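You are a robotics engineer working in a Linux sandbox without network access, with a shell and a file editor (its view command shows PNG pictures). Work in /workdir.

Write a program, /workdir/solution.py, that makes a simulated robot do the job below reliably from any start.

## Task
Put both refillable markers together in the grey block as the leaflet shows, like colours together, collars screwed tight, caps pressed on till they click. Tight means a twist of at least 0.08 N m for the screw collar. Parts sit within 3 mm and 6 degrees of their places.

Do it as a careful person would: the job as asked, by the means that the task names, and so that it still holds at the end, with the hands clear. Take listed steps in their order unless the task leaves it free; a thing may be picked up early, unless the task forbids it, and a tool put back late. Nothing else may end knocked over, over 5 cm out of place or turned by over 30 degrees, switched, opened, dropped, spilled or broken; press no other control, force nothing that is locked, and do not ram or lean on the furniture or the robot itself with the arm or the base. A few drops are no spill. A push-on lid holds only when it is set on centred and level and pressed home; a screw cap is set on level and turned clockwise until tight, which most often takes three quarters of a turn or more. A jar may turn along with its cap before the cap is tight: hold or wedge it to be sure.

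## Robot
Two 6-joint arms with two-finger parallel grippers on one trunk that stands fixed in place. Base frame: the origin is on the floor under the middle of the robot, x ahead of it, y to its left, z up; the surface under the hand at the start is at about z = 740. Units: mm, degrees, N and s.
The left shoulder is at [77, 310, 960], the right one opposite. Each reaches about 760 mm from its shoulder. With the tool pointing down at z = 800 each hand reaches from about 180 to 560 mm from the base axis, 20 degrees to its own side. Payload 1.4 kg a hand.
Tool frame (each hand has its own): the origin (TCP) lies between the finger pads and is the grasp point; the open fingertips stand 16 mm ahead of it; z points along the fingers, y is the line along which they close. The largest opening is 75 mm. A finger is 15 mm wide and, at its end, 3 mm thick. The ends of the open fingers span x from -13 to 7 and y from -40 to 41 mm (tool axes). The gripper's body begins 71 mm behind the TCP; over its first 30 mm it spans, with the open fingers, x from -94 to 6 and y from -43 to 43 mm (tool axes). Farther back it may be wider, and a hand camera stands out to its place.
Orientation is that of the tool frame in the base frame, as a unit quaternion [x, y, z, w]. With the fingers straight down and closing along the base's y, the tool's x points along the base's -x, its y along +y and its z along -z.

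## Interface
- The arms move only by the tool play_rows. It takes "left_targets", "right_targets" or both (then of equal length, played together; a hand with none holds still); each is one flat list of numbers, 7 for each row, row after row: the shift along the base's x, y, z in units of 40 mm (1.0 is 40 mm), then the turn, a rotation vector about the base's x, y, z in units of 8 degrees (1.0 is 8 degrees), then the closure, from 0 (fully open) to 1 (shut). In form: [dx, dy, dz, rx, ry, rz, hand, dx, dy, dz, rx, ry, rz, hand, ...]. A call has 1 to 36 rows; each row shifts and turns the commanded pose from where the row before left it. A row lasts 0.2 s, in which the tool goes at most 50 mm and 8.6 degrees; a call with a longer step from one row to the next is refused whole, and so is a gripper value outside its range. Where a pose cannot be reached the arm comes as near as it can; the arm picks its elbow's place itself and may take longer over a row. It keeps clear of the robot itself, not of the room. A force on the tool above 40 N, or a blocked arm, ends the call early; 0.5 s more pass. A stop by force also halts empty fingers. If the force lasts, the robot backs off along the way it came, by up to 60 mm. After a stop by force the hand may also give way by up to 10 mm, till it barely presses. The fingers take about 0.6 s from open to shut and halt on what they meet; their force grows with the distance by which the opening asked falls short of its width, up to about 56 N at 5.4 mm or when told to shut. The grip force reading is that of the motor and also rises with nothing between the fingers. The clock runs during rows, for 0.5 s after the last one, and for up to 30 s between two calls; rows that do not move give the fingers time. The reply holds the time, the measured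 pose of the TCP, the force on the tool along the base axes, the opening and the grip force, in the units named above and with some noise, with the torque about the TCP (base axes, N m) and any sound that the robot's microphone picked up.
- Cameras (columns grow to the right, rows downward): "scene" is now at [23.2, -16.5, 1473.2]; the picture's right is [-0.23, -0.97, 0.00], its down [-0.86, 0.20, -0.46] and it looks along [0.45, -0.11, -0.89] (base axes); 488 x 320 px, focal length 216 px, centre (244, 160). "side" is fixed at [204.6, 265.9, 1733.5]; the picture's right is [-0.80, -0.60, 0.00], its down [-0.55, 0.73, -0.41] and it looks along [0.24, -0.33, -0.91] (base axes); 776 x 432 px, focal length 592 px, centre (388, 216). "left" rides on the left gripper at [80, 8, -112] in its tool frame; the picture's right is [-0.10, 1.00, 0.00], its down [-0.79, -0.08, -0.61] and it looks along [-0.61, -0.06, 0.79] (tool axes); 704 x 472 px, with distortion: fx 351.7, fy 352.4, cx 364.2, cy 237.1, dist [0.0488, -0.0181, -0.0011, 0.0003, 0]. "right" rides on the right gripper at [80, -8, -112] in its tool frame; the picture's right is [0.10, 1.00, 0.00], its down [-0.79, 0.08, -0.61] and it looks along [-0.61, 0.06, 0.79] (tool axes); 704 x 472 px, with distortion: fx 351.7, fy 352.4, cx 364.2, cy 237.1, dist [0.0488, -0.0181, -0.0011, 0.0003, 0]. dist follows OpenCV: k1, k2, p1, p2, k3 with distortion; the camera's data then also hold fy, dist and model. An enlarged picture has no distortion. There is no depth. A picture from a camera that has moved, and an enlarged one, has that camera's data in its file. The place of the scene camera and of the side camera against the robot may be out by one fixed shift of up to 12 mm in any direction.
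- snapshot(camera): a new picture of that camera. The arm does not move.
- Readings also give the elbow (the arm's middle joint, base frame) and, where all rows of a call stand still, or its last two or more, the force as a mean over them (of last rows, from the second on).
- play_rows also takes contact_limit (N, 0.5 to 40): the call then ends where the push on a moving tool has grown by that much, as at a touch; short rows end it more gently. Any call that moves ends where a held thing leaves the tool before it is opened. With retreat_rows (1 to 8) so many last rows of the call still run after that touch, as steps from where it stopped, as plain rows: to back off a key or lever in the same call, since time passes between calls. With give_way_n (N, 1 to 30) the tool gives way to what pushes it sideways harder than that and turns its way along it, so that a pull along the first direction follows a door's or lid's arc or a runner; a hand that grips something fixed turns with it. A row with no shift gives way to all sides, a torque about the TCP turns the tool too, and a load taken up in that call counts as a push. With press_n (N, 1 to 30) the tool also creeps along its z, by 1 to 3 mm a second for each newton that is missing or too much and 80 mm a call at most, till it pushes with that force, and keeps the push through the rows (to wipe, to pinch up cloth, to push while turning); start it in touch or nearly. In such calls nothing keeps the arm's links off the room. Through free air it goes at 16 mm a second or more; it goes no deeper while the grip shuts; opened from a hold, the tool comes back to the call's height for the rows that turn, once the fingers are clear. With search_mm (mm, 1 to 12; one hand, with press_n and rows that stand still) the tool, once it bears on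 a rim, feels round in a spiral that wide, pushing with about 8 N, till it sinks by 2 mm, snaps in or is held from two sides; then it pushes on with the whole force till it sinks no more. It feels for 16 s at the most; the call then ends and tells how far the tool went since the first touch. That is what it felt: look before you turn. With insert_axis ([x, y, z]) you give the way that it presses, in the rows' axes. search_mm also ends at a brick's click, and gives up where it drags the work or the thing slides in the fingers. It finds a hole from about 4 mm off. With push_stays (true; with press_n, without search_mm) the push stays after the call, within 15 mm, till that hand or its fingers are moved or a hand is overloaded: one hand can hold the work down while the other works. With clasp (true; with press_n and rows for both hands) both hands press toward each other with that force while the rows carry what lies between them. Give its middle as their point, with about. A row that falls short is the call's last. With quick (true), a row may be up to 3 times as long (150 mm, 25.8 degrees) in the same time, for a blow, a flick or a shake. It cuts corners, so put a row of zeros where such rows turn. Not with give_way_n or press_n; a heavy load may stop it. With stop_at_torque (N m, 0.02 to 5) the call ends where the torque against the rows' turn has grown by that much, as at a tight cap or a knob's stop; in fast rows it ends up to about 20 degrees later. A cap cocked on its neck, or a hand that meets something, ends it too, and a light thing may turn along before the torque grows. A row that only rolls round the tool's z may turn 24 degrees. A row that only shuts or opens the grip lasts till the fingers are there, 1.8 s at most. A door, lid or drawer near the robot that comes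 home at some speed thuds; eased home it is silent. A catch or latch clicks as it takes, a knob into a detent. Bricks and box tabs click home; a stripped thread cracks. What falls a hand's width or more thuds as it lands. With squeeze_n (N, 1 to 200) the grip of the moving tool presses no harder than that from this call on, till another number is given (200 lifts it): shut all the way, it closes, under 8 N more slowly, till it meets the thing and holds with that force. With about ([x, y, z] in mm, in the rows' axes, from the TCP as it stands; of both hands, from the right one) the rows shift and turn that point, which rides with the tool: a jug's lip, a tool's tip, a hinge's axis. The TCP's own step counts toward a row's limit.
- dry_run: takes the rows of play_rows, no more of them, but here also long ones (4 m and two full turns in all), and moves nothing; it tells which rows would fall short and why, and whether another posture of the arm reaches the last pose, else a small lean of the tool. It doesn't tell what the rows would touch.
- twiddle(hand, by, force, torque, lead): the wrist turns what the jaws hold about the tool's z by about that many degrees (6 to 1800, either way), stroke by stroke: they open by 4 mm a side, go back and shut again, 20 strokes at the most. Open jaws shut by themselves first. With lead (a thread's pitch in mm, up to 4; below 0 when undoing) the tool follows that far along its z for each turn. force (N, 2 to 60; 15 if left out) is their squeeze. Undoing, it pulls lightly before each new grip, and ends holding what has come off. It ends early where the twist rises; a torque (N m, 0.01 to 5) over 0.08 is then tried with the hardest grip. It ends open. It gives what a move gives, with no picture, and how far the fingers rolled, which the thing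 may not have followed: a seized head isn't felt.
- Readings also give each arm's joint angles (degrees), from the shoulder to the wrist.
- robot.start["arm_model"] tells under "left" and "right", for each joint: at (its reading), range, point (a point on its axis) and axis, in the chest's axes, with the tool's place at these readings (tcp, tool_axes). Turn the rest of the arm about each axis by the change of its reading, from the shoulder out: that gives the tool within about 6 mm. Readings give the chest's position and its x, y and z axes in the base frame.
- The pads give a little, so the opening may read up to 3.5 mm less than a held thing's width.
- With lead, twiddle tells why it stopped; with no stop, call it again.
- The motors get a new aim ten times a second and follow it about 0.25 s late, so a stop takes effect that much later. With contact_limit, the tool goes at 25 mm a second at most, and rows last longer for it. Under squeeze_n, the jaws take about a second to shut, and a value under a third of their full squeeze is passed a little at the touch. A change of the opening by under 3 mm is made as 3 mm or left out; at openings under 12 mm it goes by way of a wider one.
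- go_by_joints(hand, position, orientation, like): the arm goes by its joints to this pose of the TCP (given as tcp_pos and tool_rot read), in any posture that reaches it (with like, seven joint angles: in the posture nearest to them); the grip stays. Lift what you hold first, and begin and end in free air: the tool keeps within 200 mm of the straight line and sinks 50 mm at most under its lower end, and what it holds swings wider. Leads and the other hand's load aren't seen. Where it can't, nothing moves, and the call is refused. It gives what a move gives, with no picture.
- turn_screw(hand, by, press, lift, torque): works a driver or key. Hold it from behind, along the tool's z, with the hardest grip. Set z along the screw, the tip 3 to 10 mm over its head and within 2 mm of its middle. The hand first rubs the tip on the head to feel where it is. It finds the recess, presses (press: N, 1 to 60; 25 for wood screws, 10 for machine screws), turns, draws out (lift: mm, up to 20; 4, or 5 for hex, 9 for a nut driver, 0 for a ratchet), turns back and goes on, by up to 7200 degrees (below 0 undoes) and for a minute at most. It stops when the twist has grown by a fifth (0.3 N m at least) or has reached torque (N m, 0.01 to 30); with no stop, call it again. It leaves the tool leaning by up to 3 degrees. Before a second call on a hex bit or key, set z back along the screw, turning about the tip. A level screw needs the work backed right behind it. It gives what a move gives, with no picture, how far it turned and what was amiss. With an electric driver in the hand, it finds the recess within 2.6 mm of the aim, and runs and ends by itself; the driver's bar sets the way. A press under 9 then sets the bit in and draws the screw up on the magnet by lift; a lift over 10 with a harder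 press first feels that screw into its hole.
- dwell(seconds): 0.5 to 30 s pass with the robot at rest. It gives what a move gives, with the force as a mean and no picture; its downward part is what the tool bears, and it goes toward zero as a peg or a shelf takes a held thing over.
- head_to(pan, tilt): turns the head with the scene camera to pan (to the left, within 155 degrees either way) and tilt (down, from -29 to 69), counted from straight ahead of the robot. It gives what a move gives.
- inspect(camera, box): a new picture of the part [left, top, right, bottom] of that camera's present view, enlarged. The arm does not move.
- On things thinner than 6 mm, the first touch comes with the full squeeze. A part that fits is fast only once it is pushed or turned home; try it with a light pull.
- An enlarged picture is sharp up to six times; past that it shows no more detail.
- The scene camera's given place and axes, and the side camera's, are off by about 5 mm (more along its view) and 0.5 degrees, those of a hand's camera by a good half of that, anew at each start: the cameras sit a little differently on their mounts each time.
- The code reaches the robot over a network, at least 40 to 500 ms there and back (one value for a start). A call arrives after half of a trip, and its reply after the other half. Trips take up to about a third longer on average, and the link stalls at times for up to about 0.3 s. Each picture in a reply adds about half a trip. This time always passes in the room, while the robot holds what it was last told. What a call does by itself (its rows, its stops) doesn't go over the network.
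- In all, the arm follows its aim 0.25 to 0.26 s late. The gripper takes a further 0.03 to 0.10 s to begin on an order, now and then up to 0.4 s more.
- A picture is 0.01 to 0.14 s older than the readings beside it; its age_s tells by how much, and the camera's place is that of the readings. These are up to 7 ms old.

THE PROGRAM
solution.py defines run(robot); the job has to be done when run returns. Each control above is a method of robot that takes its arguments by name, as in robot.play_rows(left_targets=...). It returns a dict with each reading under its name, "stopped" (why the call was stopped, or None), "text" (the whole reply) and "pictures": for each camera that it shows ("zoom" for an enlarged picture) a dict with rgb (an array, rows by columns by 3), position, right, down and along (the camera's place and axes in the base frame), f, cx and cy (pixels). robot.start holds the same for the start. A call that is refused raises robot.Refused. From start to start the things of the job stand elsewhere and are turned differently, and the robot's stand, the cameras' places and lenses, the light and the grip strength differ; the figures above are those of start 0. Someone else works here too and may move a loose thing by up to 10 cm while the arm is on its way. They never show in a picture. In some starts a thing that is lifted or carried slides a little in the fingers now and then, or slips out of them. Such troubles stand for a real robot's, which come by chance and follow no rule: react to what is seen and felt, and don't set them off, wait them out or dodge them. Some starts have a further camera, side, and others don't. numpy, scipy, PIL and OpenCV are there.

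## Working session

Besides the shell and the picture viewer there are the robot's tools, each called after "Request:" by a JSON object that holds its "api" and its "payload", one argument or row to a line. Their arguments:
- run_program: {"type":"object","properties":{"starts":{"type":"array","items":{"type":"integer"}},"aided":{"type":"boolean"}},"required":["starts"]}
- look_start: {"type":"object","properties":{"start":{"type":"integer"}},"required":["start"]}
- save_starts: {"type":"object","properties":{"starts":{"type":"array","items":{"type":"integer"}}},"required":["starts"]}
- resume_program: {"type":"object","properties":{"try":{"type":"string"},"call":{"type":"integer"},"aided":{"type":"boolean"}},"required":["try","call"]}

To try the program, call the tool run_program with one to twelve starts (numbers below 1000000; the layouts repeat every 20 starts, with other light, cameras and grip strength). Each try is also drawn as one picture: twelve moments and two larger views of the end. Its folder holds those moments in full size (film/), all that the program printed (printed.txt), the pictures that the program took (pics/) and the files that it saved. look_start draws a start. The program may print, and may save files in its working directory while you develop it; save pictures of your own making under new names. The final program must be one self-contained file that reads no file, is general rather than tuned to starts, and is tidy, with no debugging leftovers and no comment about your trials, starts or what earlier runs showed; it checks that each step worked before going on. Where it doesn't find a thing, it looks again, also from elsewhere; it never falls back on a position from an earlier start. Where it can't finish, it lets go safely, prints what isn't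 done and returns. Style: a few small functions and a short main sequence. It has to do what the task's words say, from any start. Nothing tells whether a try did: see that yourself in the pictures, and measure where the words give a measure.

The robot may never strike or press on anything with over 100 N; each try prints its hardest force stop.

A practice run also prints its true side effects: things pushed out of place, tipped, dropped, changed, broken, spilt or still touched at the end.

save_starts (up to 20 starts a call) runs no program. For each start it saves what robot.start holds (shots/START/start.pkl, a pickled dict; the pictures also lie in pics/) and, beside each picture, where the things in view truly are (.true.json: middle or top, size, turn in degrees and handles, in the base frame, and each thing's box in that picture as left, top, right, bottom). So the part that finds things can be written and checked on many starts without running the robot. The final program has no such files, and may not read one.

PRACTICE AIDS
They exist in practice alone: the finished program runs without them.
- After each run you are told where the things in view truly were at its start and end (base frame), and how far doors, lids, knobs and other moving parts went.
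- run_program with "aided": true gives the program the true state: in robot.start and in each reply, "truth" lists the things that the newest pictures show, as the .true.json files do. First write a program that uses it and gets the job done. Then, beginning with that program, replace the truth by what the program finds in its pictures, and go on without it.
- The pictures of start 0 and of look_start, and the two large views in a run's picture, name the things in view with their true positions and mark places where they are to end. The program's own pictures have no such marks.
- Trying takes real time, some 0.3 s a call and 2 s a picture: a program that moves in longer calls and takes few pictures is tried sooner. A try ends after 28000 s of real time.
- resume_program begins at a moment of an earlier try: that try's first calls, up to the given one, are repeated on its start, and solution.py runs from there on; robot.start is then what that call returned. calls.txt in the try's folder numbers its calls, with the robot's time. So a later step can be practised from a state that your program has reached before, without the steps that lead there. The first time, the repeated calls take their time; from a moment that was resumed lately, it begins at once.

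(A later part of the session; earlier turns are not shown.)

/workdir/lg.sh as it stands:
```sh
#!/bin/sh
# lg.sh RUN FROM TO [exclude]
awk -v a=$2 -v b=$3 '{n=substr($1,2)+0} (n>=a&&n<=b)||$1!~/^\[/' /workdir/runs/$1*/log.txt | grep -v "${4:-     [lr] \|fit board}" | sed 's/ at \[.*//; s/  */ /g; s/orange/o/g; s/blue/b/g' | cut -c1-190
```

View /workdir/pics/m.png

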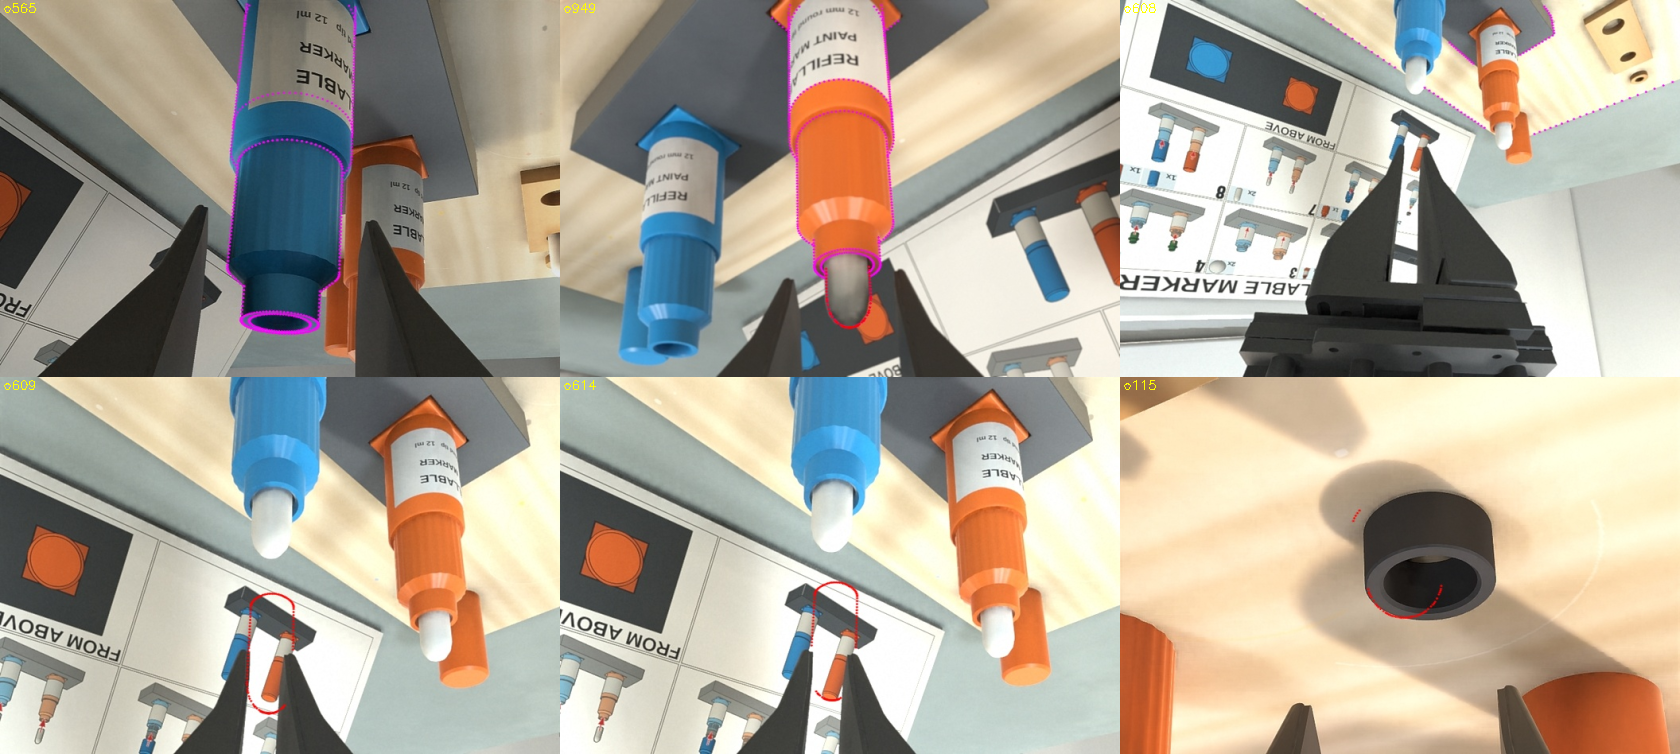

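```bash
cd /workdir && ./lg.sh 025_start124 602 609 "survey\|board" | cut -c1-150; grep -n "stopped" runs/025_start123/log.txt | grep -v torque | cut -c1-330; grep " press " runs/025_start123/log.txt | sed 's/  */ /g'; grep -h " press .*snap" runs/02[345]*/log.txt | sed 's/\[ */[/g; s/  */ /g' | awk '{print $3,$6,$(NF-1)}' | tr '\n' ';'; echo; grep -h " learn " runs/025*/log.txt | awk '{print int($3)}' | sort -n | uniq -c | tr '\n' ' '; echo; python3 st2.py barrel,ring,collar,nib,valve 025 | cut -c1-60;  grep -h " rub " runs/025*/log.txt | awk '{print $4}' | sort | uniq -c | tr '\n' ' '; ./lg.sh 025_start122 1166 1176 "survey\|     [lr] \|hold\|line" | cut -c1-110;  ./lg.sh 025_start116 350 357 "survey\|     [lr] \|line\|barrel" | cut -c1-110
```

```text
[602] fit b_nib q 0.96 d [-0.49 0.35 0.12 -0.01 -0.01 -0. ]
[602] pick b nib [ 0.6 -0.77 0.35]
[603] r 2 [0. 0. 0. 0. 0. 0.] {'squeeze_n': 5} t 1170.90 F [-0.3, -0.1, 0.5] M [0.03, 0.06, 0.04] op 8.90 40.90 stopped in row 2 (right hand): the hel
[603] grip b nib 8.9 40.9
[604] r 4 [ 0.9 0.3 15.4 0.2 0. -0.2] t 1172.70 F [3.9, 0.2, -2.1] M [0.05, -0.07, 0.01] op 8.50 41.30 
[605] fit b_nib q 0.97 d [ 0.02 -0.11 0.18 -0.29 -0.2 0. ]
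[605] hold [ -0.79 -0.05 -0.12 -0.51 -0.37 -25.33]
[606] r 6 [ 2.1 0.4 138.3 0.1 -0. 0.1] t 1175.60 F [-1.8, -0.8, -1.4] M [0.03, -0.09, 0.0] op 8.50 41.00 
[607] r 7 [ 70.7 132.1 1.7 0.3 0.4 12.2] t 1178.10 F [2.6, 0.7, 0.4] M [-0.04, 0.07, 0.02] op 12.60 0.60 
[608] sight 1.00 [ 0.37 -1.6 0.25 -0.04 -0.02 -0.27]
[608] learn 0.71 101
[609] fit b_nib q 0.29 d [-0.03 0. -0.76 0.02 0.09 -0. ]
[609] far b_nib q 0.37 d [ 0.06 1.07 2.58 -0.08 -0.98 -0. ]
[609] TROUBLE the b nib is not in the fingers
[609] saved
352:[154]      l 2 [0. 0. 0. 0. 0. 0.] {'squeeze_n': 20} t 161.10 F [3.0, -0.1, -1.0] M [0.04, 0.05, -0.03] op 25.00 0.10 stopped in row 1 (left hand): the force on the tool passed its limit at 40 N (the readings are from after the stop); the commanded pose is now the measured one ['stops so far: 1, the hardest at 40 N', 'stoppe
[698] press 4 [ 0.17 -0.51 -0.52 -0.14 0.18 -0.15] [2.1 0.1 3.2] 
[699] press 8 [ 0.09 -0.26 -1.47 -0.07 0.35 -0.09] [0.1 1.4 5.1] 
[700] press 12 [ 0.26 0.21 -2.5 -0.13 0.07 -0.04] [-2.7 1.4 10.5] 
[701] press 16 [ 0.9 -0.88 -3.2 -0.03 0.33 -0.23] [ 0.1 0.9 12.4] snap
[745] press 4 [-0.17 0.09 -0.6 -0.1 0.04 -0.03] [0.9 1.2 4.4] 
[746] press 8 [-0.1 -0.45 -1.78 -0.04 -0.1 -0.01] [0.7 0. 7.9] 
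[747] press 12 [-0.05 -0.15 -2.24 0.08 0.24 -0.02] [-3.7 -2.2 7.4] 
[748] press 16 [ 0.34 -0.5 -3.13 -0.06 0.17 -0.06] [ 0. -0.1 12.7] 
[749] press 20 [ 0.23 0.21 -4.65 -0.02 0.27 -0.05] [-2.1 -0.7 15.3] snap
16 -4.19 ];20 -4.9 15.6];20 -5.02 12.6];20 -5.43 13.1];20 -4.93 15.3];20 -4.57 15.5];20 -4.64 13.8];20 -4.69 16.7];20 -4.92 11.6];24 -6.46 15.4];28 -6.77 19.2];20 -5.13 14.8];16 -3.94 9.7];24 -6.09 19.3];20 -5.06 12.6];20 -4.8 15.3];16 -3.88 ];20 -5.2 ];16 -4.96 12.4];20 -5.17 15.5];20 -5.08 12.9];20 -4.42 13.6];24 -5.83 16.5];20 -4.46 15.7];20 -4.86 15.1];16 -4.21 13.7];24 -5.84 17.4];20 -5.18 14.7];20 -4.89 15.3];16 -3.2 12.4];20 -4.65 15.3];20 -4.42 11.9];16 -4.51 10.8];20 -5.29 14.7];16 -4.48 11.7];
    401 0     171 1      23 2       7 3       2 4       3 5       2 6       1 7 
barrel 16 / 16 ok before [-0.27 -0.05 17.27] [0.27 0.31 0.6 
ball 15 / 15 ok before [-0.3  -0.11 88.07] [0.8  0.67 0.94] 
valve 15 / 15 ok before [-0.19 -0.16 85.97] [0.38 0.34 0.53]
ring 14 / 16 ok before [-0.36 -0.15 99.32] [0.44 0.3  0.81] 
    116b [ -0.3  -0.   99.2 -16.6] [  0.7   0.3  95.5 -16.6]
    123b [ -0.3   0.2  99.3 -13.5] [  0.9   0.2  95.5 -13.4]
collar 15 / 15 ok before [-2.500e-01 -2.000e-02  9.808e+01] 
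nib 11 / 13 ok before [-4.4000e-01  1.0000e-02  1.1394e+02] 
    122o [ -0.2  -0.2 114.4 -12.2] [ 1.000e-01 -5.000e-01  1
    122o [ -2.   -0.4 113.2 -12. ] [ -0.2  -0.2 111.3 -12. ]
cap 12 / 12 ok before [ -0.57  -0.16 131.79] [0.61 0.72 0.73
      3 cap       1 collar       4 nib       6 ring [1166] fit o_nib q 0.85 d [-0. -0. 0.04 -0.03 0.18 -0. ]
[1166] far o_nib q 0.86 d [-0.15 0.08 0.83 -0.15 4.69 -0. ]
[1166] fit o_barrel+ q 0.91 d [-0.31 -0.21 0.24 -0. 0.08 0. ]
[1166] joint o nib [ -0.22 -0.03 114.42 0.39 0.05 -12.2 ]
[1168] fit o_nib q 0.79 d [ 0.05 0.07 1.76 0.05 0.12 -0. ]
[1168] far o_nib q 0.81 d [ 0.09 0.06 1.84 0.15 -0.51 -0. ]
[1168] fit o_barrel+ q 0.90 d [-0.18 0.74 -0.28 -0.07 0.08 0. ]
[1168] joint o nib [ -0.21 -0.43 110.7 0.1 -0.18 -11.91]
[1168] rub o nib
[1170] fit o_nib q 0.78 d [ 0.01 0.02 0.32 0.03 0. -0. ]
[1170] far o_nib q 0.82 d [ 0.06 0. 0.34 0.15 -0.42 -0. ]
[1170] fit o_barrel+ q 0.91 d [ 0.59 0.12 0.19 -0.06 0.06 0. ]
[1170] joint o nib [ -0.45 -0.33 109.04 0.07 -0.42 -11.96]
[1172] fit o_nib q 0.68 d [ 0.05 -0.03 2.48 -0.03 0.26 -0. ]
[1172] far o_nib q 0.76 d [ 0.02 -0.59 2.79 1.11 -0.19 -0. ]
[1172] fit o_barrel+ q 0.70 d [ 0.87 -0.26 0.6 -0.17 0.13 0. ]
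[1172] far o_barrel+ q 0.86 d [ 1.53 -0.6 0.31 -0.03 0.79 -0. ]
[1172] joint o nib [ 0.53 -1.18 101.36 0.12 -0.25 -11.93]
[1172] rub o nib
[1174] fit o_nib q 0.68 d [-0.04 -0.07 -1.62 0.06 -0.27 -0. ]
[1174] far o_nib q 0.71 d [-0.05 -0.29 -1.57 0.27 -0.51 -0. ]
[1174] fit o_barrel+ q 0.49 d [ 0.21 0.28 0.02 -0.04 0.04 -0. ]
[1174] far o_barrel+ q 0.86 d [ 0.71 -0.05 -0.44 -0.49 1.24 -0. ]
[1174] joint o nib [ 1.55 -1.66 99.59 -0.41 -1.17 -11.9 ]
[1174] rub o nib
[1174] TROUBLE the o nib caught 96.00
[1176] fit o_nib q 0.62 d [ 0.02 0.17 0.92 0.13 0.2 -0. ]
[1176] far o_nib q 0.96 d [-0.04 0.08 -2.94 0.3 0.26 -0. ]
[1176] fit o_barrel+ q 0.79 d [-1.87 -2.75 0.32 -0.11 0.12 0. ]
[1176] far o_barrel+ q 0.84 d [-1.81 -2.86 0.32 0.11 0.51 -0. ]
[1176] joint o nib [ 2.59 4.24 111.98 0.77 -0.63 -11.81]
[350] fit b_ring q 0.36 d [ 0.03 0.08 0.05 0.04 0.19 -0. ]
[350] far b_ring q 0.77 d [-0.25 0.02 -0.87 0.22 16.79 -0. ]
[350] hold [ -3.82 -0.07 -3.03 -3.1 18.19 -20.93]
[350] joint b ring [ 0.72 0.23 95.5 -7.89 14.12 16.64]
[350] rub b ring
[352] fit b_ring q 0.19 d [ 0. 0.04 0.01 0.02 0.04 -0. ]
[352] far b_ring q 0.72 d [ 0.43 0.07 0.8 0.46 -2.95 -0. ]
[352] hold [ -3.03 0.05 -2.42 -2.1 15.35 -20.9 ]
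[352] joint b ring [-0.35 0.33 93.12 1.71 -2.59 17.17]
[354] fit b_ring q 0.90 d [ 0.03 0.01 0.06 0.06 -0.22 -0. ]
[354] hold [ -2.97 0.07 -2.37 -2. 15.15 -20.9 ]
[354] joint b ring [ 2.2 1.86 91.31 0.69 -1.72 16.86]
[354] rub b ring
[356] fit b_ring q 0.23 d [ 0. 0.05 0. 0.01 0. -0. ]
[356] far b_ring q 0.83 d [ 1.2 -0.02 2.24 0.76 -4.53 -0. ]
[356] hold [ -1.26 0.13 -0.34 -0.43 10.8 -20.83]
[356] joint b ring [ 3.71 2.79 91.73 3.05 -4.54 17.18]
[356] rub b ring
[356] TROUBLE the b ring caught 85.00
```

```bash
cd /workdir && cat mk.sh && wc -l src/*.py && cat src/a_shapes.py src/b_vision.py
```

```text
#!/bin/sh
# mk.sh [extra.py [state.pkl]]
cd /workdir; cat src/a_shapes.py src/b_vision.py src/c_arm.py src/d_*.py > core.py; cat core.py $1 src/z_dev.py > solution.py
[ -n "$2" ] && echo "BLOB = '$(base64 -w0 $2)'" >> solution.py
python3 -c "import solution"
  194 src/a_shapes.py
  154 src/b_vision.py
  144 src/c_arm.py
  380 src/d_task.py
  273 src/old_task.py
   35 src/x1.py
   36 src/x2.py
   65 src/z_dev.py
 1281 total
"""Put two refillable markers together in the filling block, in the leaflet's order.

Everything is found by laying the outlines of known shapes on the edges in the pictures.
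The head camera finds board, block and parts. Each hand's camera then tells where that hand
truly is, how a part sits in its fingers, and how far the part is from its seat.
Units are mm, degrees and N. A pose is a 4 x 4 matrix; a part's origin is the middle of its foot.
"""
from collections import namedtuple
from itertools import product

import cv2
import numpy as np
from numpy.linalg import inv, norm, solve
from scipy.spatial import ConvexHull
from scipy.spatial.transform import Rotation


class Trouble(Exception):
    """A step did not work."""


# ---------------------------------------------------------------- poses

def frame(place=(0, 0, 0), turn=(0, 0, 0)):
    pose = np.eye(4)
    pose[:3, :3] = cv2.Rodrigues(np.radians(np.array(turn, float)))[0]
    pose[:3, 3] = place
    return pose


def apply(pose, points):
    return np.asarray(points, float) @ pose[:3, :3].T + pose[:3, 3]


def gap(start, end):
    """Shift and turn from one pose to another, along the base axes."""
    turn = Rotation.from_matrix(end[:3, :3] @ start[:3, :3].T).as_rotvec(degrees=True)
    return np.r_[end[:3, 3] - start[:3, 3], turn]


def moved(pose, step):
    """The pose after a shift and a turn about its own origin, along the base axes."""
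    return frame(pose[:3, 3] + step[:3], step[3:]) @ frame(-pose[:3, 3]) @ pose


def up(height):
    return frame((0, 0, height))


def spin(angle):
    return frame(turn=(0, 0, angle))


def yaw_of(pose):
    return np.degrees(np.arctan2(-pose[0, 1], pose[1, 1]))


def tilt_of(pose):
    return np.degrees(np.arccos(np.clip(pose[2, 2], -1, 1)))


def upright(pose, yaw=None):
    return frame(pose[:3, 3], (0, 0, yaw_of(pose) if yaw is None else yaw))


# ---------------------------------------------------------------- shapes

def line(a, b, step):
    """Points along an edge, with their tangents."""
    count = max(2, int(norm(b - a) / step))
    return a + (np.arange(count)[:, None] + .5) / count * (b - a), np.tile((b - a) / norm(b - a), (count, 1))


class Rim:
    """A level rectangle that shows as an edge and hides nothing."""

    def __init__(self, centre, half_x, half_y, step):
        corners = centre + np.array([(1, 1, 0), (1, -1, 0), (-1, -1, 0), (-1, 1, 0)]) * (half_x, half_y, 0.)
        self.sides = [line(corners[i - 1], corners[i], step) for i in range(4)]

    def edges(self, eye):
        return self.sides

    def hides(self, points, eye, grow):
        return np.zeros(len(points), bool)


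class Hull:
    """A convex solid, given by its corners."""

    def __init__(self, corners, step):
        self.hull, self.step = ConvexHull(list(corners)), step

    def edges(self, eye):
        hull = self.hull
        facing = hull.equations @ np.r_[eye, 1] > 0
        return [line(*hull.points[np.delete(hull.simplices[face], side)], self.step)
                for face, side in np.argwhere(facing[:, None] & ~facing[hull.neighbors])]

    def hides(self, points, eye, grow):
        normals, offsets = self.hull.equations[:, :3].T, self.hull.equations[:, 3]
        rate = (eye - points) @ normals + 1e-9
        crossing = (grow - offsets - points @ normals) / rate
        return np.where(rate < 0, crossing, 0).max(1, initial=0) < np.where(rate > 0, crossing, 1).min(1, initial=1)


class Lathe:
    """A solid of revolution: its profile and the circles that show on it, as (radius, height)."""

    def __init__(self, profile, circles=()):
        self.r, self.z = np.array([(0, profile[0][1]), *profile, (0, profile[-1][1])], float).T
        self.circles = circles

    def edges(self, eye):
        def at(radius, angle, height):
            angle = angle + np.arctan2(eye[1], eye[0])
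            return np.stack([radius * np.cos(angle), radius * np.sin(angle), height + 0 * angle], -1)

        r, z, dr, dz = self.r, self.z, np.diff(self.r), np.diff(self.z)
        around = np.linspace(0, 2 * np.pi, 72, endpoint=False)
        swing, level = np.hypot(*eye[:2]) * dz, r[:-1] * dz + dr * (eye[2] - z[:-1])
        facing = swing[:, None] * np.cos(around) > level[:, None]
        arcs = [(radius, around, height) for radius, height in self.circles]
        arcs += [(r[i], around[facing[i - 1] != facing[i]], z[i])
                 for i in range(1, len(dr)) if dr[i - 1] * dz[i] > dz[i - 1] * dr[i]]
        flanks = [line(at(r[i], angle, z[i]), at(r[i + 1], angle, z[i + 1]), 1.)
                  for i in np.flatnonzero(abs(level) < swing)
                  for angle in np.arccos(level[i] / swing[i]) * np.array([-1, 1])]
        return flanks + [(at(*arc), at(1, arc[1] + np.pi / 2, 0)) for arc in arcs]

    def hides(self, points, eye, grow):
        ray = eye - points + 1e-9
        nearest = -(points * ray)[:, :2].sum(1) / (ray[:, :2] ** 2).sum(1)
        hidden = np.zeros(len(points), bool)
        for i in np.flatnonzero(np.diff(self.z) > .3):
            ends = np.sort(((self.z[i:i + 2] + (-grow, grow))[:, None] - points[:, 2]) / ray[:, 2], 0)
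            along = np.clip(nearest, np.maximum(ends[0], 0), ends[1])
            x, y, z = (points + along[:, None] * ray).T
            hidden |= (along >= 0) & (along < 1) & (np.hypot(x, y) < np.interp(z, self.z[i:i + 2], self.r[i:i + 2]) + grow)
        return hidden


class Thing:
    """Some solids at a pose. Edges of other things are not trusted within its halo."""

    def __init__(self, solids, pose=None, halo=-.3):
        self.solids, self.pose, self.halo = solids, pose, halo

    def hides(self, points, eye, grow):
        back = inv(self.pose)
        return np.any([solid.hides(apply(back, points), apply(back, eye), grow) for solid in self.solids], 0)

    def edges(self, eye, others=()):
        """Edge points that the eye sees, with their tangents."""
        local = apply(inv(self.pose), eye)
        points, tangents = map(np.vstack, zip(*[edge for solid in self.solids for edge in solid.edges(local)]))
        points, tangents = apply(self.pose, points), tangents @ self.pose[:3, :3].T
        seen = ~self.hides(points, eye, -.08)
        for other in others:
            if other is not self:
                seen &= ~other.hides(points, eye, other.halo)
        return points[seen], tangents[seen]


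FINGERTIP = [(16, -2.6, 1.3, 2.5), (15.5, -3.3, .15, 3), (-1.7, -18.8, .15, 6), (-11, -28.2, .3, 7.7)]
SHANK = [(-9.5, -28, .3, 7.5), (-33, -52, 2.5, 18), (-71, -90, 6, 34), (-100, -90, 6, 34)]


def finger_pair(sections, opening):
    """A piece of both fingers in the tool frame. A section is (z, least x, inner y, outer y)."""
    return [Hull([(x, side * (opening / 2 + y), z) for z, far, *faces in sections for x in (far, 7.5) for y in faces], .6)
            for side in (1, -1)]


# ---------------------------------------------------------------- the kit

TABLE_Z = 740
BOARD_SIZE = np.array([230, 540, 10])
BOARD = [Rim((0, 0, 0), 115, 270, 8)]
POCKETS = {"orange": 45, "blue": -45}
POCKET_FLOOR, BLOCK_TOP = 9, 24
BLOCK = [Hull(product((-34.9, 34.9), (-84.9, 84.9), (2, BLOCK_TOP)), 3),
         *[Rim((0, y, BLOCK_TOP), 16.7, 16.7, 2) for y in POCKETS.values()]]

THREAD = [(radius, 72.5 + 3 * turn + rise) for turn in range(4) for radius, rise in ((10, -1.4), (11, 0))]
BARREL = [Hull(product((-15.7, 15.7), (-15.7, 15.7), (.3, 15.7)), 1.5),
          Lathe([(16, 16), (16, 69), (15, 70), (10, 70), *THREAD, (10.25, 84)], [(16.1, 24.8), (16.1, 60.8), (9.15, 84)])]
BALL = [Lathe([(6 * np.sin(a), 6 - 6 * np.cos(a)) for a in np.linspace(.15, 3, 11)])]
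BALL_CUP = [Lathe([(8, -4), (8, 1.8), (7.7, 2.15)], [(8, 1.8)])]
VALVE = [Lathe([(6.5, 0), (7.75, 1.2), (7.75, 18), (10.5, 18), (10.5, 20), (7, 20), (7, 29.8), (5.8, 31)], [(10.5, 20), (5.8, 31)])]
RING = [Lathe([(10.1, 0), (10.5, .4), (10.5, 9.6), (10.1, 10)])]
COLLAR = [Lathe([(13.75, 0), (13.75, 29), (9.25, 33), (9.25, 42)], [(9.25, 42), (7.35, 42)])]
NIB = [Lathe([(5, 0), (6, 1), (6, 25), (5.75, 27), (5.2, 29), (3.95, 31), (2.5, 32.3), (1, 33)])]
CAP = [Lathe([(16.75, 0), (16.75, 63), (15, 65)], [(15, 65)])]


# ---------------------------------------------------------------- pictures

class View:
    """A picture without distortion, with the pose that its camera is believed to have."""

    def __init__(self, picture, pose=None):
        self.rgb, self.f = picture["rgb"], picture["f"]
        self.size = np.array(self.rgb.shape[1::-1])
        self.centre = np.array([picture["cx"], picture["cy"]]) - .5
        if "dist" in picture:
            lens = np.array([[self.f, 0, self.centre[0]], [0, picture["fy"], self.centre[1]], [0, 0, 1]])
            ideal = np.array([[self.f, 0, self.centre[0]], [0, self.f, self.centre[1]], [0, 0, 1]])
            self.rgb = cv2.undistort(self.rgb, lens, np.array(picture["dist"]), None, ideal)
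        self.light = cv2.GaussianBlur(np.float32(255 * (self.rgb / 255) ** 1.5), (0, 0), 1.)
        self.read = frame(picture["position"])
        axes = np.array([picture[axis] for axis in ("right", "down", "along")]).T
        self.read[:3, :3] = Rotation.from_matrix(axes).as_matrix()
        self.pose = self.read if pose is None else pose

    def project(self, points):
        local = apply(inv(self.pose), points)
        return self.centre + self.f * local[..., :2] / np.maximum(local[..., 2:], 1)

    def box(self, points):
        """The part of this view to enlarge so that it shows these points."""
        pixels = np.clip(self.project(points), 0, self.size)
        size = self.size * max(1 / 6, *np.ptp(pixels, axis=0) / self.size)
        corner = np.clip((pixels.min(0) + pixels.max(0) - size) / 2, 0, self.size - size)
        return [int(edge) for edge in (*corner, *(corner + size))]

    def outline(self, things, others=(), margin=5):
        """The things' edge points in view, their pixels and the edges' normals there."""
        points, tangents = map(np.vstack, zip(*[thing.edges(self.pose[:3, 3], others) for thing in things]))
        pixels = self.project(points)
        along = self.project(points + .01 * tangents) - pixels
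        normals = along[:, ::-1] * (1, -1) / (norm(along, axis=1, keepdims=True) + 1e-12)
        inside = np.all((pixels > margin) & (pixels < self.size - 1 - margin), 1)
        return points[inside], pixels[inside], normals[inside]

    def slopes(self, place, normals, count):
        """How far outline points go along their normals for each of the numbers that place them."""
        start, *others = [self.project(place(step)) for step in .01 * np.eye(count + 1, count, -1)]
        return ((others - start) * normals).sum(2).T / .01

    def edge_field(self, blur):
        """For each pixel, how clear an edge it lies on, as a vector at twice the angle of the edge's normal."""
        dx, dy = (cv2.Sobel(self.light, cv2.CV_32F, *order) / 4 for order in ((1, 0), (0, 1)))
        field = np.dstack([(dx * dx - dy * dy).sum(2), (2 * dx * dy).sum(2)])
        field = cv2.GaussianBlur(field / ((dx * dx + dy * dy).sum(2) + 300)[..., None], (0, 0), blur)
        field[[0, -1]] = field[:, [0, -1]] = 0
        return field

    def nearest_edges(self, pixels, normals, reach):
        """For each point: how far along its normal the best edge lies, and how clear it is (0 to 1)."""
        across = pixels[:, None] + np.arange(-reach - 2, reach + 3)[:, None] * normals[:, None]
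        along = (normals[:, ::-1] * (1, -1))[:, None]
        colours = np.mean([sample(self.light, across + k * along) for k in (-1.5, 0, 1.5)], 0)
        strength = norm(colours[:, 2:] - colours[:, :-2], axis=2)
        middle = strength[:, 1:-1]
        peak = (middle >= strength[:, :-2]) & (middle > strength[:, 2:])
        best = (peak * middle / (middle + 25) * np.exp(-.7 * np.linspace(-1, 1, 2 * reach + 1) ** 2)).argmax(1)
        rows = np.arange(len(pixels))
        a, b, c = (strength[rows, best + k] for k in range(3))
        fraction = np.clip(.5 * (a - c) / np.minimum(a - 2 * b + c, -1e-6), -.5, .5)
        return best - reach + fraction, peak[rows, best] * b ** 2 / (b ** 2 + 60)

    def colours(self, points):
        """The name of the colour that shows at each point."""
        pixels = np.clip(np.rint(self.project(points)), 0, self.size - 1).astype(int)
        r, g, b = cv2.blur(self.rgb, (5, 5))[pixels[:, 1], pixels[:, 0]].T + 5.
        tests = [(r > 1.35 * g) & (r > 1.7 * b), (b > 1.35 * r) & (b > r + 35), (g > 1.25 * r) & (g > 1.15 * b),
                 g < .55 * np.percentile(self.rgb[..., 1], 75)]
        return np.select(tests, ["orange", "blue", "green", "dark"], "pale")


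def sample(image, pixels):
    return cv2.remap(image, np.float32(pixels), None, cv2.INTER_LINEAR, borderMode=cv2.BORDER_REPLICATE)


def scores(field, outlines, normals):
    """How well each of some outlines, all with these normals, lies on edges."""
    angle = 2 * np.arctan2(normals[:, 1], normals[:, 0])
    found = sample(field, outlines)
    return (found[..., 0] @ np.cos(angle) + found[..., 1] @ np.sin(angle)) / len(normals)


def rough_offsets(view, outlines, normals, reach):
    """How far along its normals the first outline is from the best of all, each tried at every shift within reach."""
    stride = 1 + reach / 12
    field, some = view.edge_field(.6 * stride + .5), slice(None, None, 1 + len(normals) // 160)
    shifts = np.mgrid[-reach:reach + .1:stride, -reach:reach + .1:stride].reshape(2, -1).T[:, None]
    outlines = outlines - (outlines - outlines[0]).mean(1, keepdims=True)
    found = np.array([scores(field, outline[some] + shifts, normals[some]) for outline in outlines])
    best, shift = np.unravel_index(found.argmax(), found.shape)
    return ((outlines[best] + shifts[shift] - outlines[0]) * normals).sum(1)


def fit(view, things, others, pivot, spread, wide, squash=0):
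    """Move things together till their outlines lie on the picture's edges, after a wide search if asked.

    spread is how far they may have shifted and turned in the pivot's axes, and how far the last may have slid
    along its own axis; squash is by about how many percent they are flattened along the pivot's y.
    Returns the share of the outline that lies on edges, and the things' poses.
    """
    def poses(x):
        motion = pivot @ frame(x[:3], x[3:6]) @ np.diag([1, 1 - x[7] / 100, 1, 1]) @ inv(pivot)
        return [motion @ thing.pose @ up(x[6] * (thing is things[-1])) for thing in things]

    def place(step):
        return np.vstack([apply(pose @ inv(thing.pose), own[0]) for pose, thing, own in zip(poses(x + step), trial, outlines)])

    x, spread = np.r_[np.zeros(7), squash], np.r_[np.r_[spread, 0][:7], squash] + .01
    others = [other for other in others if other not in things]
    per_mm, random = view.f / norm(pivot[:3, 3] - view.pose[:3, 3]), np.random.default_rng(0)
    for share, window in [(1, 1000), (.6, 1000), (.3, 1000)] * wide + [(0, window) for window in (12, 9, 7, 5, 3, 2, 2)[wide:]]:
        trial = [Thing(thing.solids, pose) for thing, pose in zip(things, poses(x))]
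        outlines = [view.outline([thing], others + trial) for thing in trial]
        _, pixels, normals = map(np.vstack, zip(*outlines))
        if len(pixels) < 15:
            return 0., poses(0 * x)
        if share:
            draws = view.project([place(draw * spread) for draw in (0, *random.normal(0, share, (60, 8)))])
            offsets, clarity = rough_offsets(view, draws, normals, 2 + 2.5 * share * per_mm * max(spread[:3])), 1.
        else:
            offsets, clarity = view.nearest_edges(pixels, normals, window)
        step, slopes, stiffness = np.zeros(8), view.slopes(place, normals, 8), len(pixels) / 15 / spread ** 2
        for scale in (1, .6, .4, .3, .3):
            weighted = slopes.T * clarity / (1 + ((offsets - slopes @ step) / (scale * window)) ** 2) ** 2
            step = solve(weighted @ slopes + np.diag(stiffness), weighted @ offsets - stiffness * x)
        x += step
    return np.mean((clarity > .3) & (abs(offsets - slopes @ step) < 1.2 + .05 * per_mm)), poses(np.r_[x[:7], 0])


def search(view, thing, centre, span, step, yaws=(0,), colour=None, others=()):
    """Slide a thing over a level area; return the best score of its outline and the pose there."""
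    places = apply(centre, np.mgrid[-span[0]:span[0] + .1:step, -span[1]:span[1] + .1:step, 0:1].reshape(3, -1).T)
    if colour:
        name, height = colour
        places = places[view.colours(places + (0, 0, height)) == name]
    for other in others:
        places = places[~other.hides(places + (0, 0, 8), view.pose[:3, 3], 1)]
    field, best = view.edge_field(.3), (0., centre)
    for yaw in yaws:
        pose = centre @ spin(yaw)
        points, _, normals = view.outline([Thing(thing.solids, pose)], margin=-np.inf)
        points, normals = points[::1 + len(points) // 90], normals[::1 + len(points) // 90]
        for first in range(0, len(places), 2000):
            shifts = places[first:first + 2000] - centre[:3, 3]
            found = scores(field, view.project(points + shifts[:, None]), normals)
            if found.max() > best[0]:
                best = found.max(), frame(shifts[found.argmax()]) @ pose
    return best
```

```bash
cd /workdir && cat src/c_arm.py
```

```text
# ---------------------------------------------------------------- arms

# The block is out of reach of upright fingers, so they lean. A hand's pose is that of an upright
# frame on the axis of what it pinches, level with the lowest corner of the fingertips.
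TOOL = frame((-3.5, 0, 17.5), (0, 148, 0))
ROW = np.array([40, 40, 40, 8, 8, 8])
ARRIVAL = [(0, 5, 5), (0, 5, 5), (0, 3, 3), (0, 1.5, 2), (0, 0, 1), (0, -1, 0), (0, -1.5, -.7)]
RUB = [(-1, 1.5, 0), (-2, 2, 0), (-3, 0, 0), (-4, -2, -1), (-5, -1, -2), (-5, 1, -2), (-3, 0, -2), (-1, 0, -1)]
# Likely sizes of a reading's errors: the joints' play, offset, sag and coupling, the camera's mount, the board's place.
ERRORS = np.array([.15] + [.08] * 5 + [2] * 6 + [1] * 6 + [.02] * 36 + [3] * 3 + [.4] * 3 + [10] * 3)


class Arm:
    """An arm that learns from its camera how far it truly is from its readings."""

    def __init__(self, robot, side):
        self.robot, self.side, self.reply = robot, side, robot.start
        self.sign = 1 if side == "left" else -1
        self.model, self.chest = robot.start["arm_model"][side], robot.start["chest position"]
        self.usual = np.array([20. * self.sign, 35, 0, 85, 30, 90, -10 * self.sign])
        self.aim, self.closure, self.heard = self.read_tool(), 0, ""
        self.errors, self.doubt = 0 * ERRORS, np.diag(ERRORS ** 2)
        self.camera = View(robot.start["pictures"][side])
        self.mount, self.jaws = inv(self.aim) @ self.camera.read, np.eye(4)
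        self.load, self.hold = None, None
        self.note(self.aim)

    def read(self, name):
        return np.array(self.reply[f"{self.side}_{name}"], float)

    def read_tool(self):
        return frame(self.read("tcp_pos"), Rotation.from_quat(self.read("tool_rot")).as_rotvec(degrees=True))

    def chain(self, joints):
        """The tool's pose at these joint angles, with a point and the axis of each joint."""
        link, points, axes = frame(self.chest), [], []
        for point, axis, angle in zip(np.array(self.model["point"]), np.array(self.model["axis"]), joints - self.model["at"]):
            points.append(apply(link, point))
            axes.append(link[:3, :3] @ axis)
            link = link @ frame(point, axis * angle) @ frame(-point)
        tool = frame(self.model["tcp"], Rotation.from_matrix(np.transpose(self.model["tool_axes"])).as_rotvec(degrees=True))
        return link @ tool, np.array(points), np.array(axes)

    def posture(self, tool, joints):
        """The joint angles, starting from these, that bring the tool to a pose, and how each joint moves it there."""
        for _ in range(15):
            reached, points, axes = self.chain(joints)
            slopes = np.vstack([np.radians(np.cross(axes, reached[:3, 3] - points)).T, axes.T])
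            change = solve(slopes.T @ slopes + .02 * np.eye(len(joints)), slopes.T @ gap(reached, tool))
            joints = joints + change / max(1, abs(change).max() / 20)
            if abs(change).max() < .05:
                break
        return joints, slopes

    def effects(self, tool):
        """How each of the errors shifts and turns a tool that is read at this pose."""
        joints, slopes = self.posture(tool, self.read("joint angles"))
        bends, slopes = (joints - self.usual)[slopes.any(0)], slopes[:, slopes.any(0)]
        return np.hstack([slopes, slopes, slopes * slopes[2] / 7, np.kron(bends, slopes), np.kron(np.eye(2), tool[:3, :3]), np.eye(6, 3)])

    def learn(self, view, points, normals):
        """Correct the errors by a view whose pose is known from these edges, unless that is too unlikely: a Kalman step."""
        self.errors[:6], self.doubt[:6], self.doubt[:, :6] = 0, 0, np.diag(ERRORS ** 2)[:, :6]
        slopes = view.slopes(lambda step: apply(moved(self.tool, step) @ inv(self.tool), points), normals, 6)
        effects, noise = self.effects(self.tool), np.diag(np.square([.2] * 3 + [.06] * 3)) + 2 * inv(slopes.T @ slopes + 1e-4 * np.eye(6))
        weight, news = inv(effects @ self.doubt @ effects.T + noise), gap(self.tool, view.pose @ inv(self.mount)) - effects @ self.errors
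        likely = news @ weight @ news < 20 ** 2
        log("learn", float(np.sqrt(news @ weight @ news)), len(points))
        if likely:
            gain = self.doubt @ effects.T @ weight
            self.errors, self.doubt = self.errors + gain @ news, self.doubt - gain @ effects @ self.doubt
        self.note(self.tool)
        return likely

    def note(self, tool):
        """Take in a new reading of the tool's pose."""
        self.tool, believed = tool, moved(tool, self.effects(tool) @ self.errors)
        self.pose, self.camera.pose = believed @ self.jaws @ inv(TOOL), believed @ self.mount
        if self.load:
            self.load.pose = self.pose @ self.hold

    def fingers(self):
        return [Thing(finger_pair(piece, self.read("opening")), self.pose @ TOOL, .7) for piece in (FINGERTIP, SHANK)]

    def facing(self, pose):
        """An upright pose at that place, turned as suits this arm."""
        x, y, _ = pose[:3, 3] - self.chest - self.model["point"][0]
        return upright(pose, np.degrees(np.arctan2(y, x)) - 10 * self.sign)

    def look(self, points=None):
        """A picture from the hand's camera, enlarged about these points if any are given."""
        box = [0, 0, *map(int, self.camera.size)] if points is None else self.camera.box(points)
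        view = View(self.robot.inspect(camera=self.side, box=box)["pictures"]["zoom"])
        self.note(view.read @ inv(self.mount))
        view.pose = self.camera.pose
        return view

    def play(self, steps, **options):
        rows = [float(number) for step in steps for number in (*step / ROW, self.closure)]
        self.reply = self.robot.play_rows(**{f"{self.side}_targets": rows}, **options)
        self.heard += self.reply.get("heard") or ""
        self.note(self.read_tool())

    def follow(self, path, **options):
        """Lead the hand through these poses, one row each. Returns why it was stopped, if it was."""
        aims = [self.aim]
        for pose in path:
            wanted = tool = pose @ TOOL @ inv(self.jaws)
            for _ in range(3):
                tool = moved(wanted, -self.effects(tool) @ self.errors)
            aims.append(tool)
        self.play([gap(a, b) for a, b in zip(aims, aims[1:])], **options)
        self.aim = self.tool if self.reply["stopped"] else aims[-1]
        return self.reply["stopped"]

    def path(self, goal, stride):
        way = gap(self.pose, goal)
        count = min(30, 1 + int(max(norm(way[:3]) / stride, norm(way[3:]) / 6)))
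        return [moved(self.pose, way * (row + 1) / count) for row in range(count)]

    def go(self, goal, stride=25, then=()):
        if self.follow([*self.path(goal, stride), *then]):
            raise Trouble(f"the {self.side} arm met something")

    def fly(self, goal):
        """Move through free air, where a large miss means that the command is not where it was thought to be."""
        for _ in range(3):
            self.go(goal)
            if norm(gap(self.aim, self.tool)) < 4.5:
                return
            self.aim = self.tool

    def settle(self, goal, stride=12, arrival=ARRIVAL):
        """Arrive always from the same side, so that play and friction act alike, and allow for the miss next time."""
        first, *rest = [goal @ frame((x, self.sign * y, z)) for x, y, z in (*arrival, (0, 0, 0))]
        self.go(first, stride, rest)
        self.aim = moved(self.aim, .45 * gap(goal, self.pose))

    def grip(self, opening, squeeze=20):
        self.closure = 1 - opening / 75
        self.play([np.zeros(6)] * 2, squeeze_n=squeeze)
        return self.read("opening")
```

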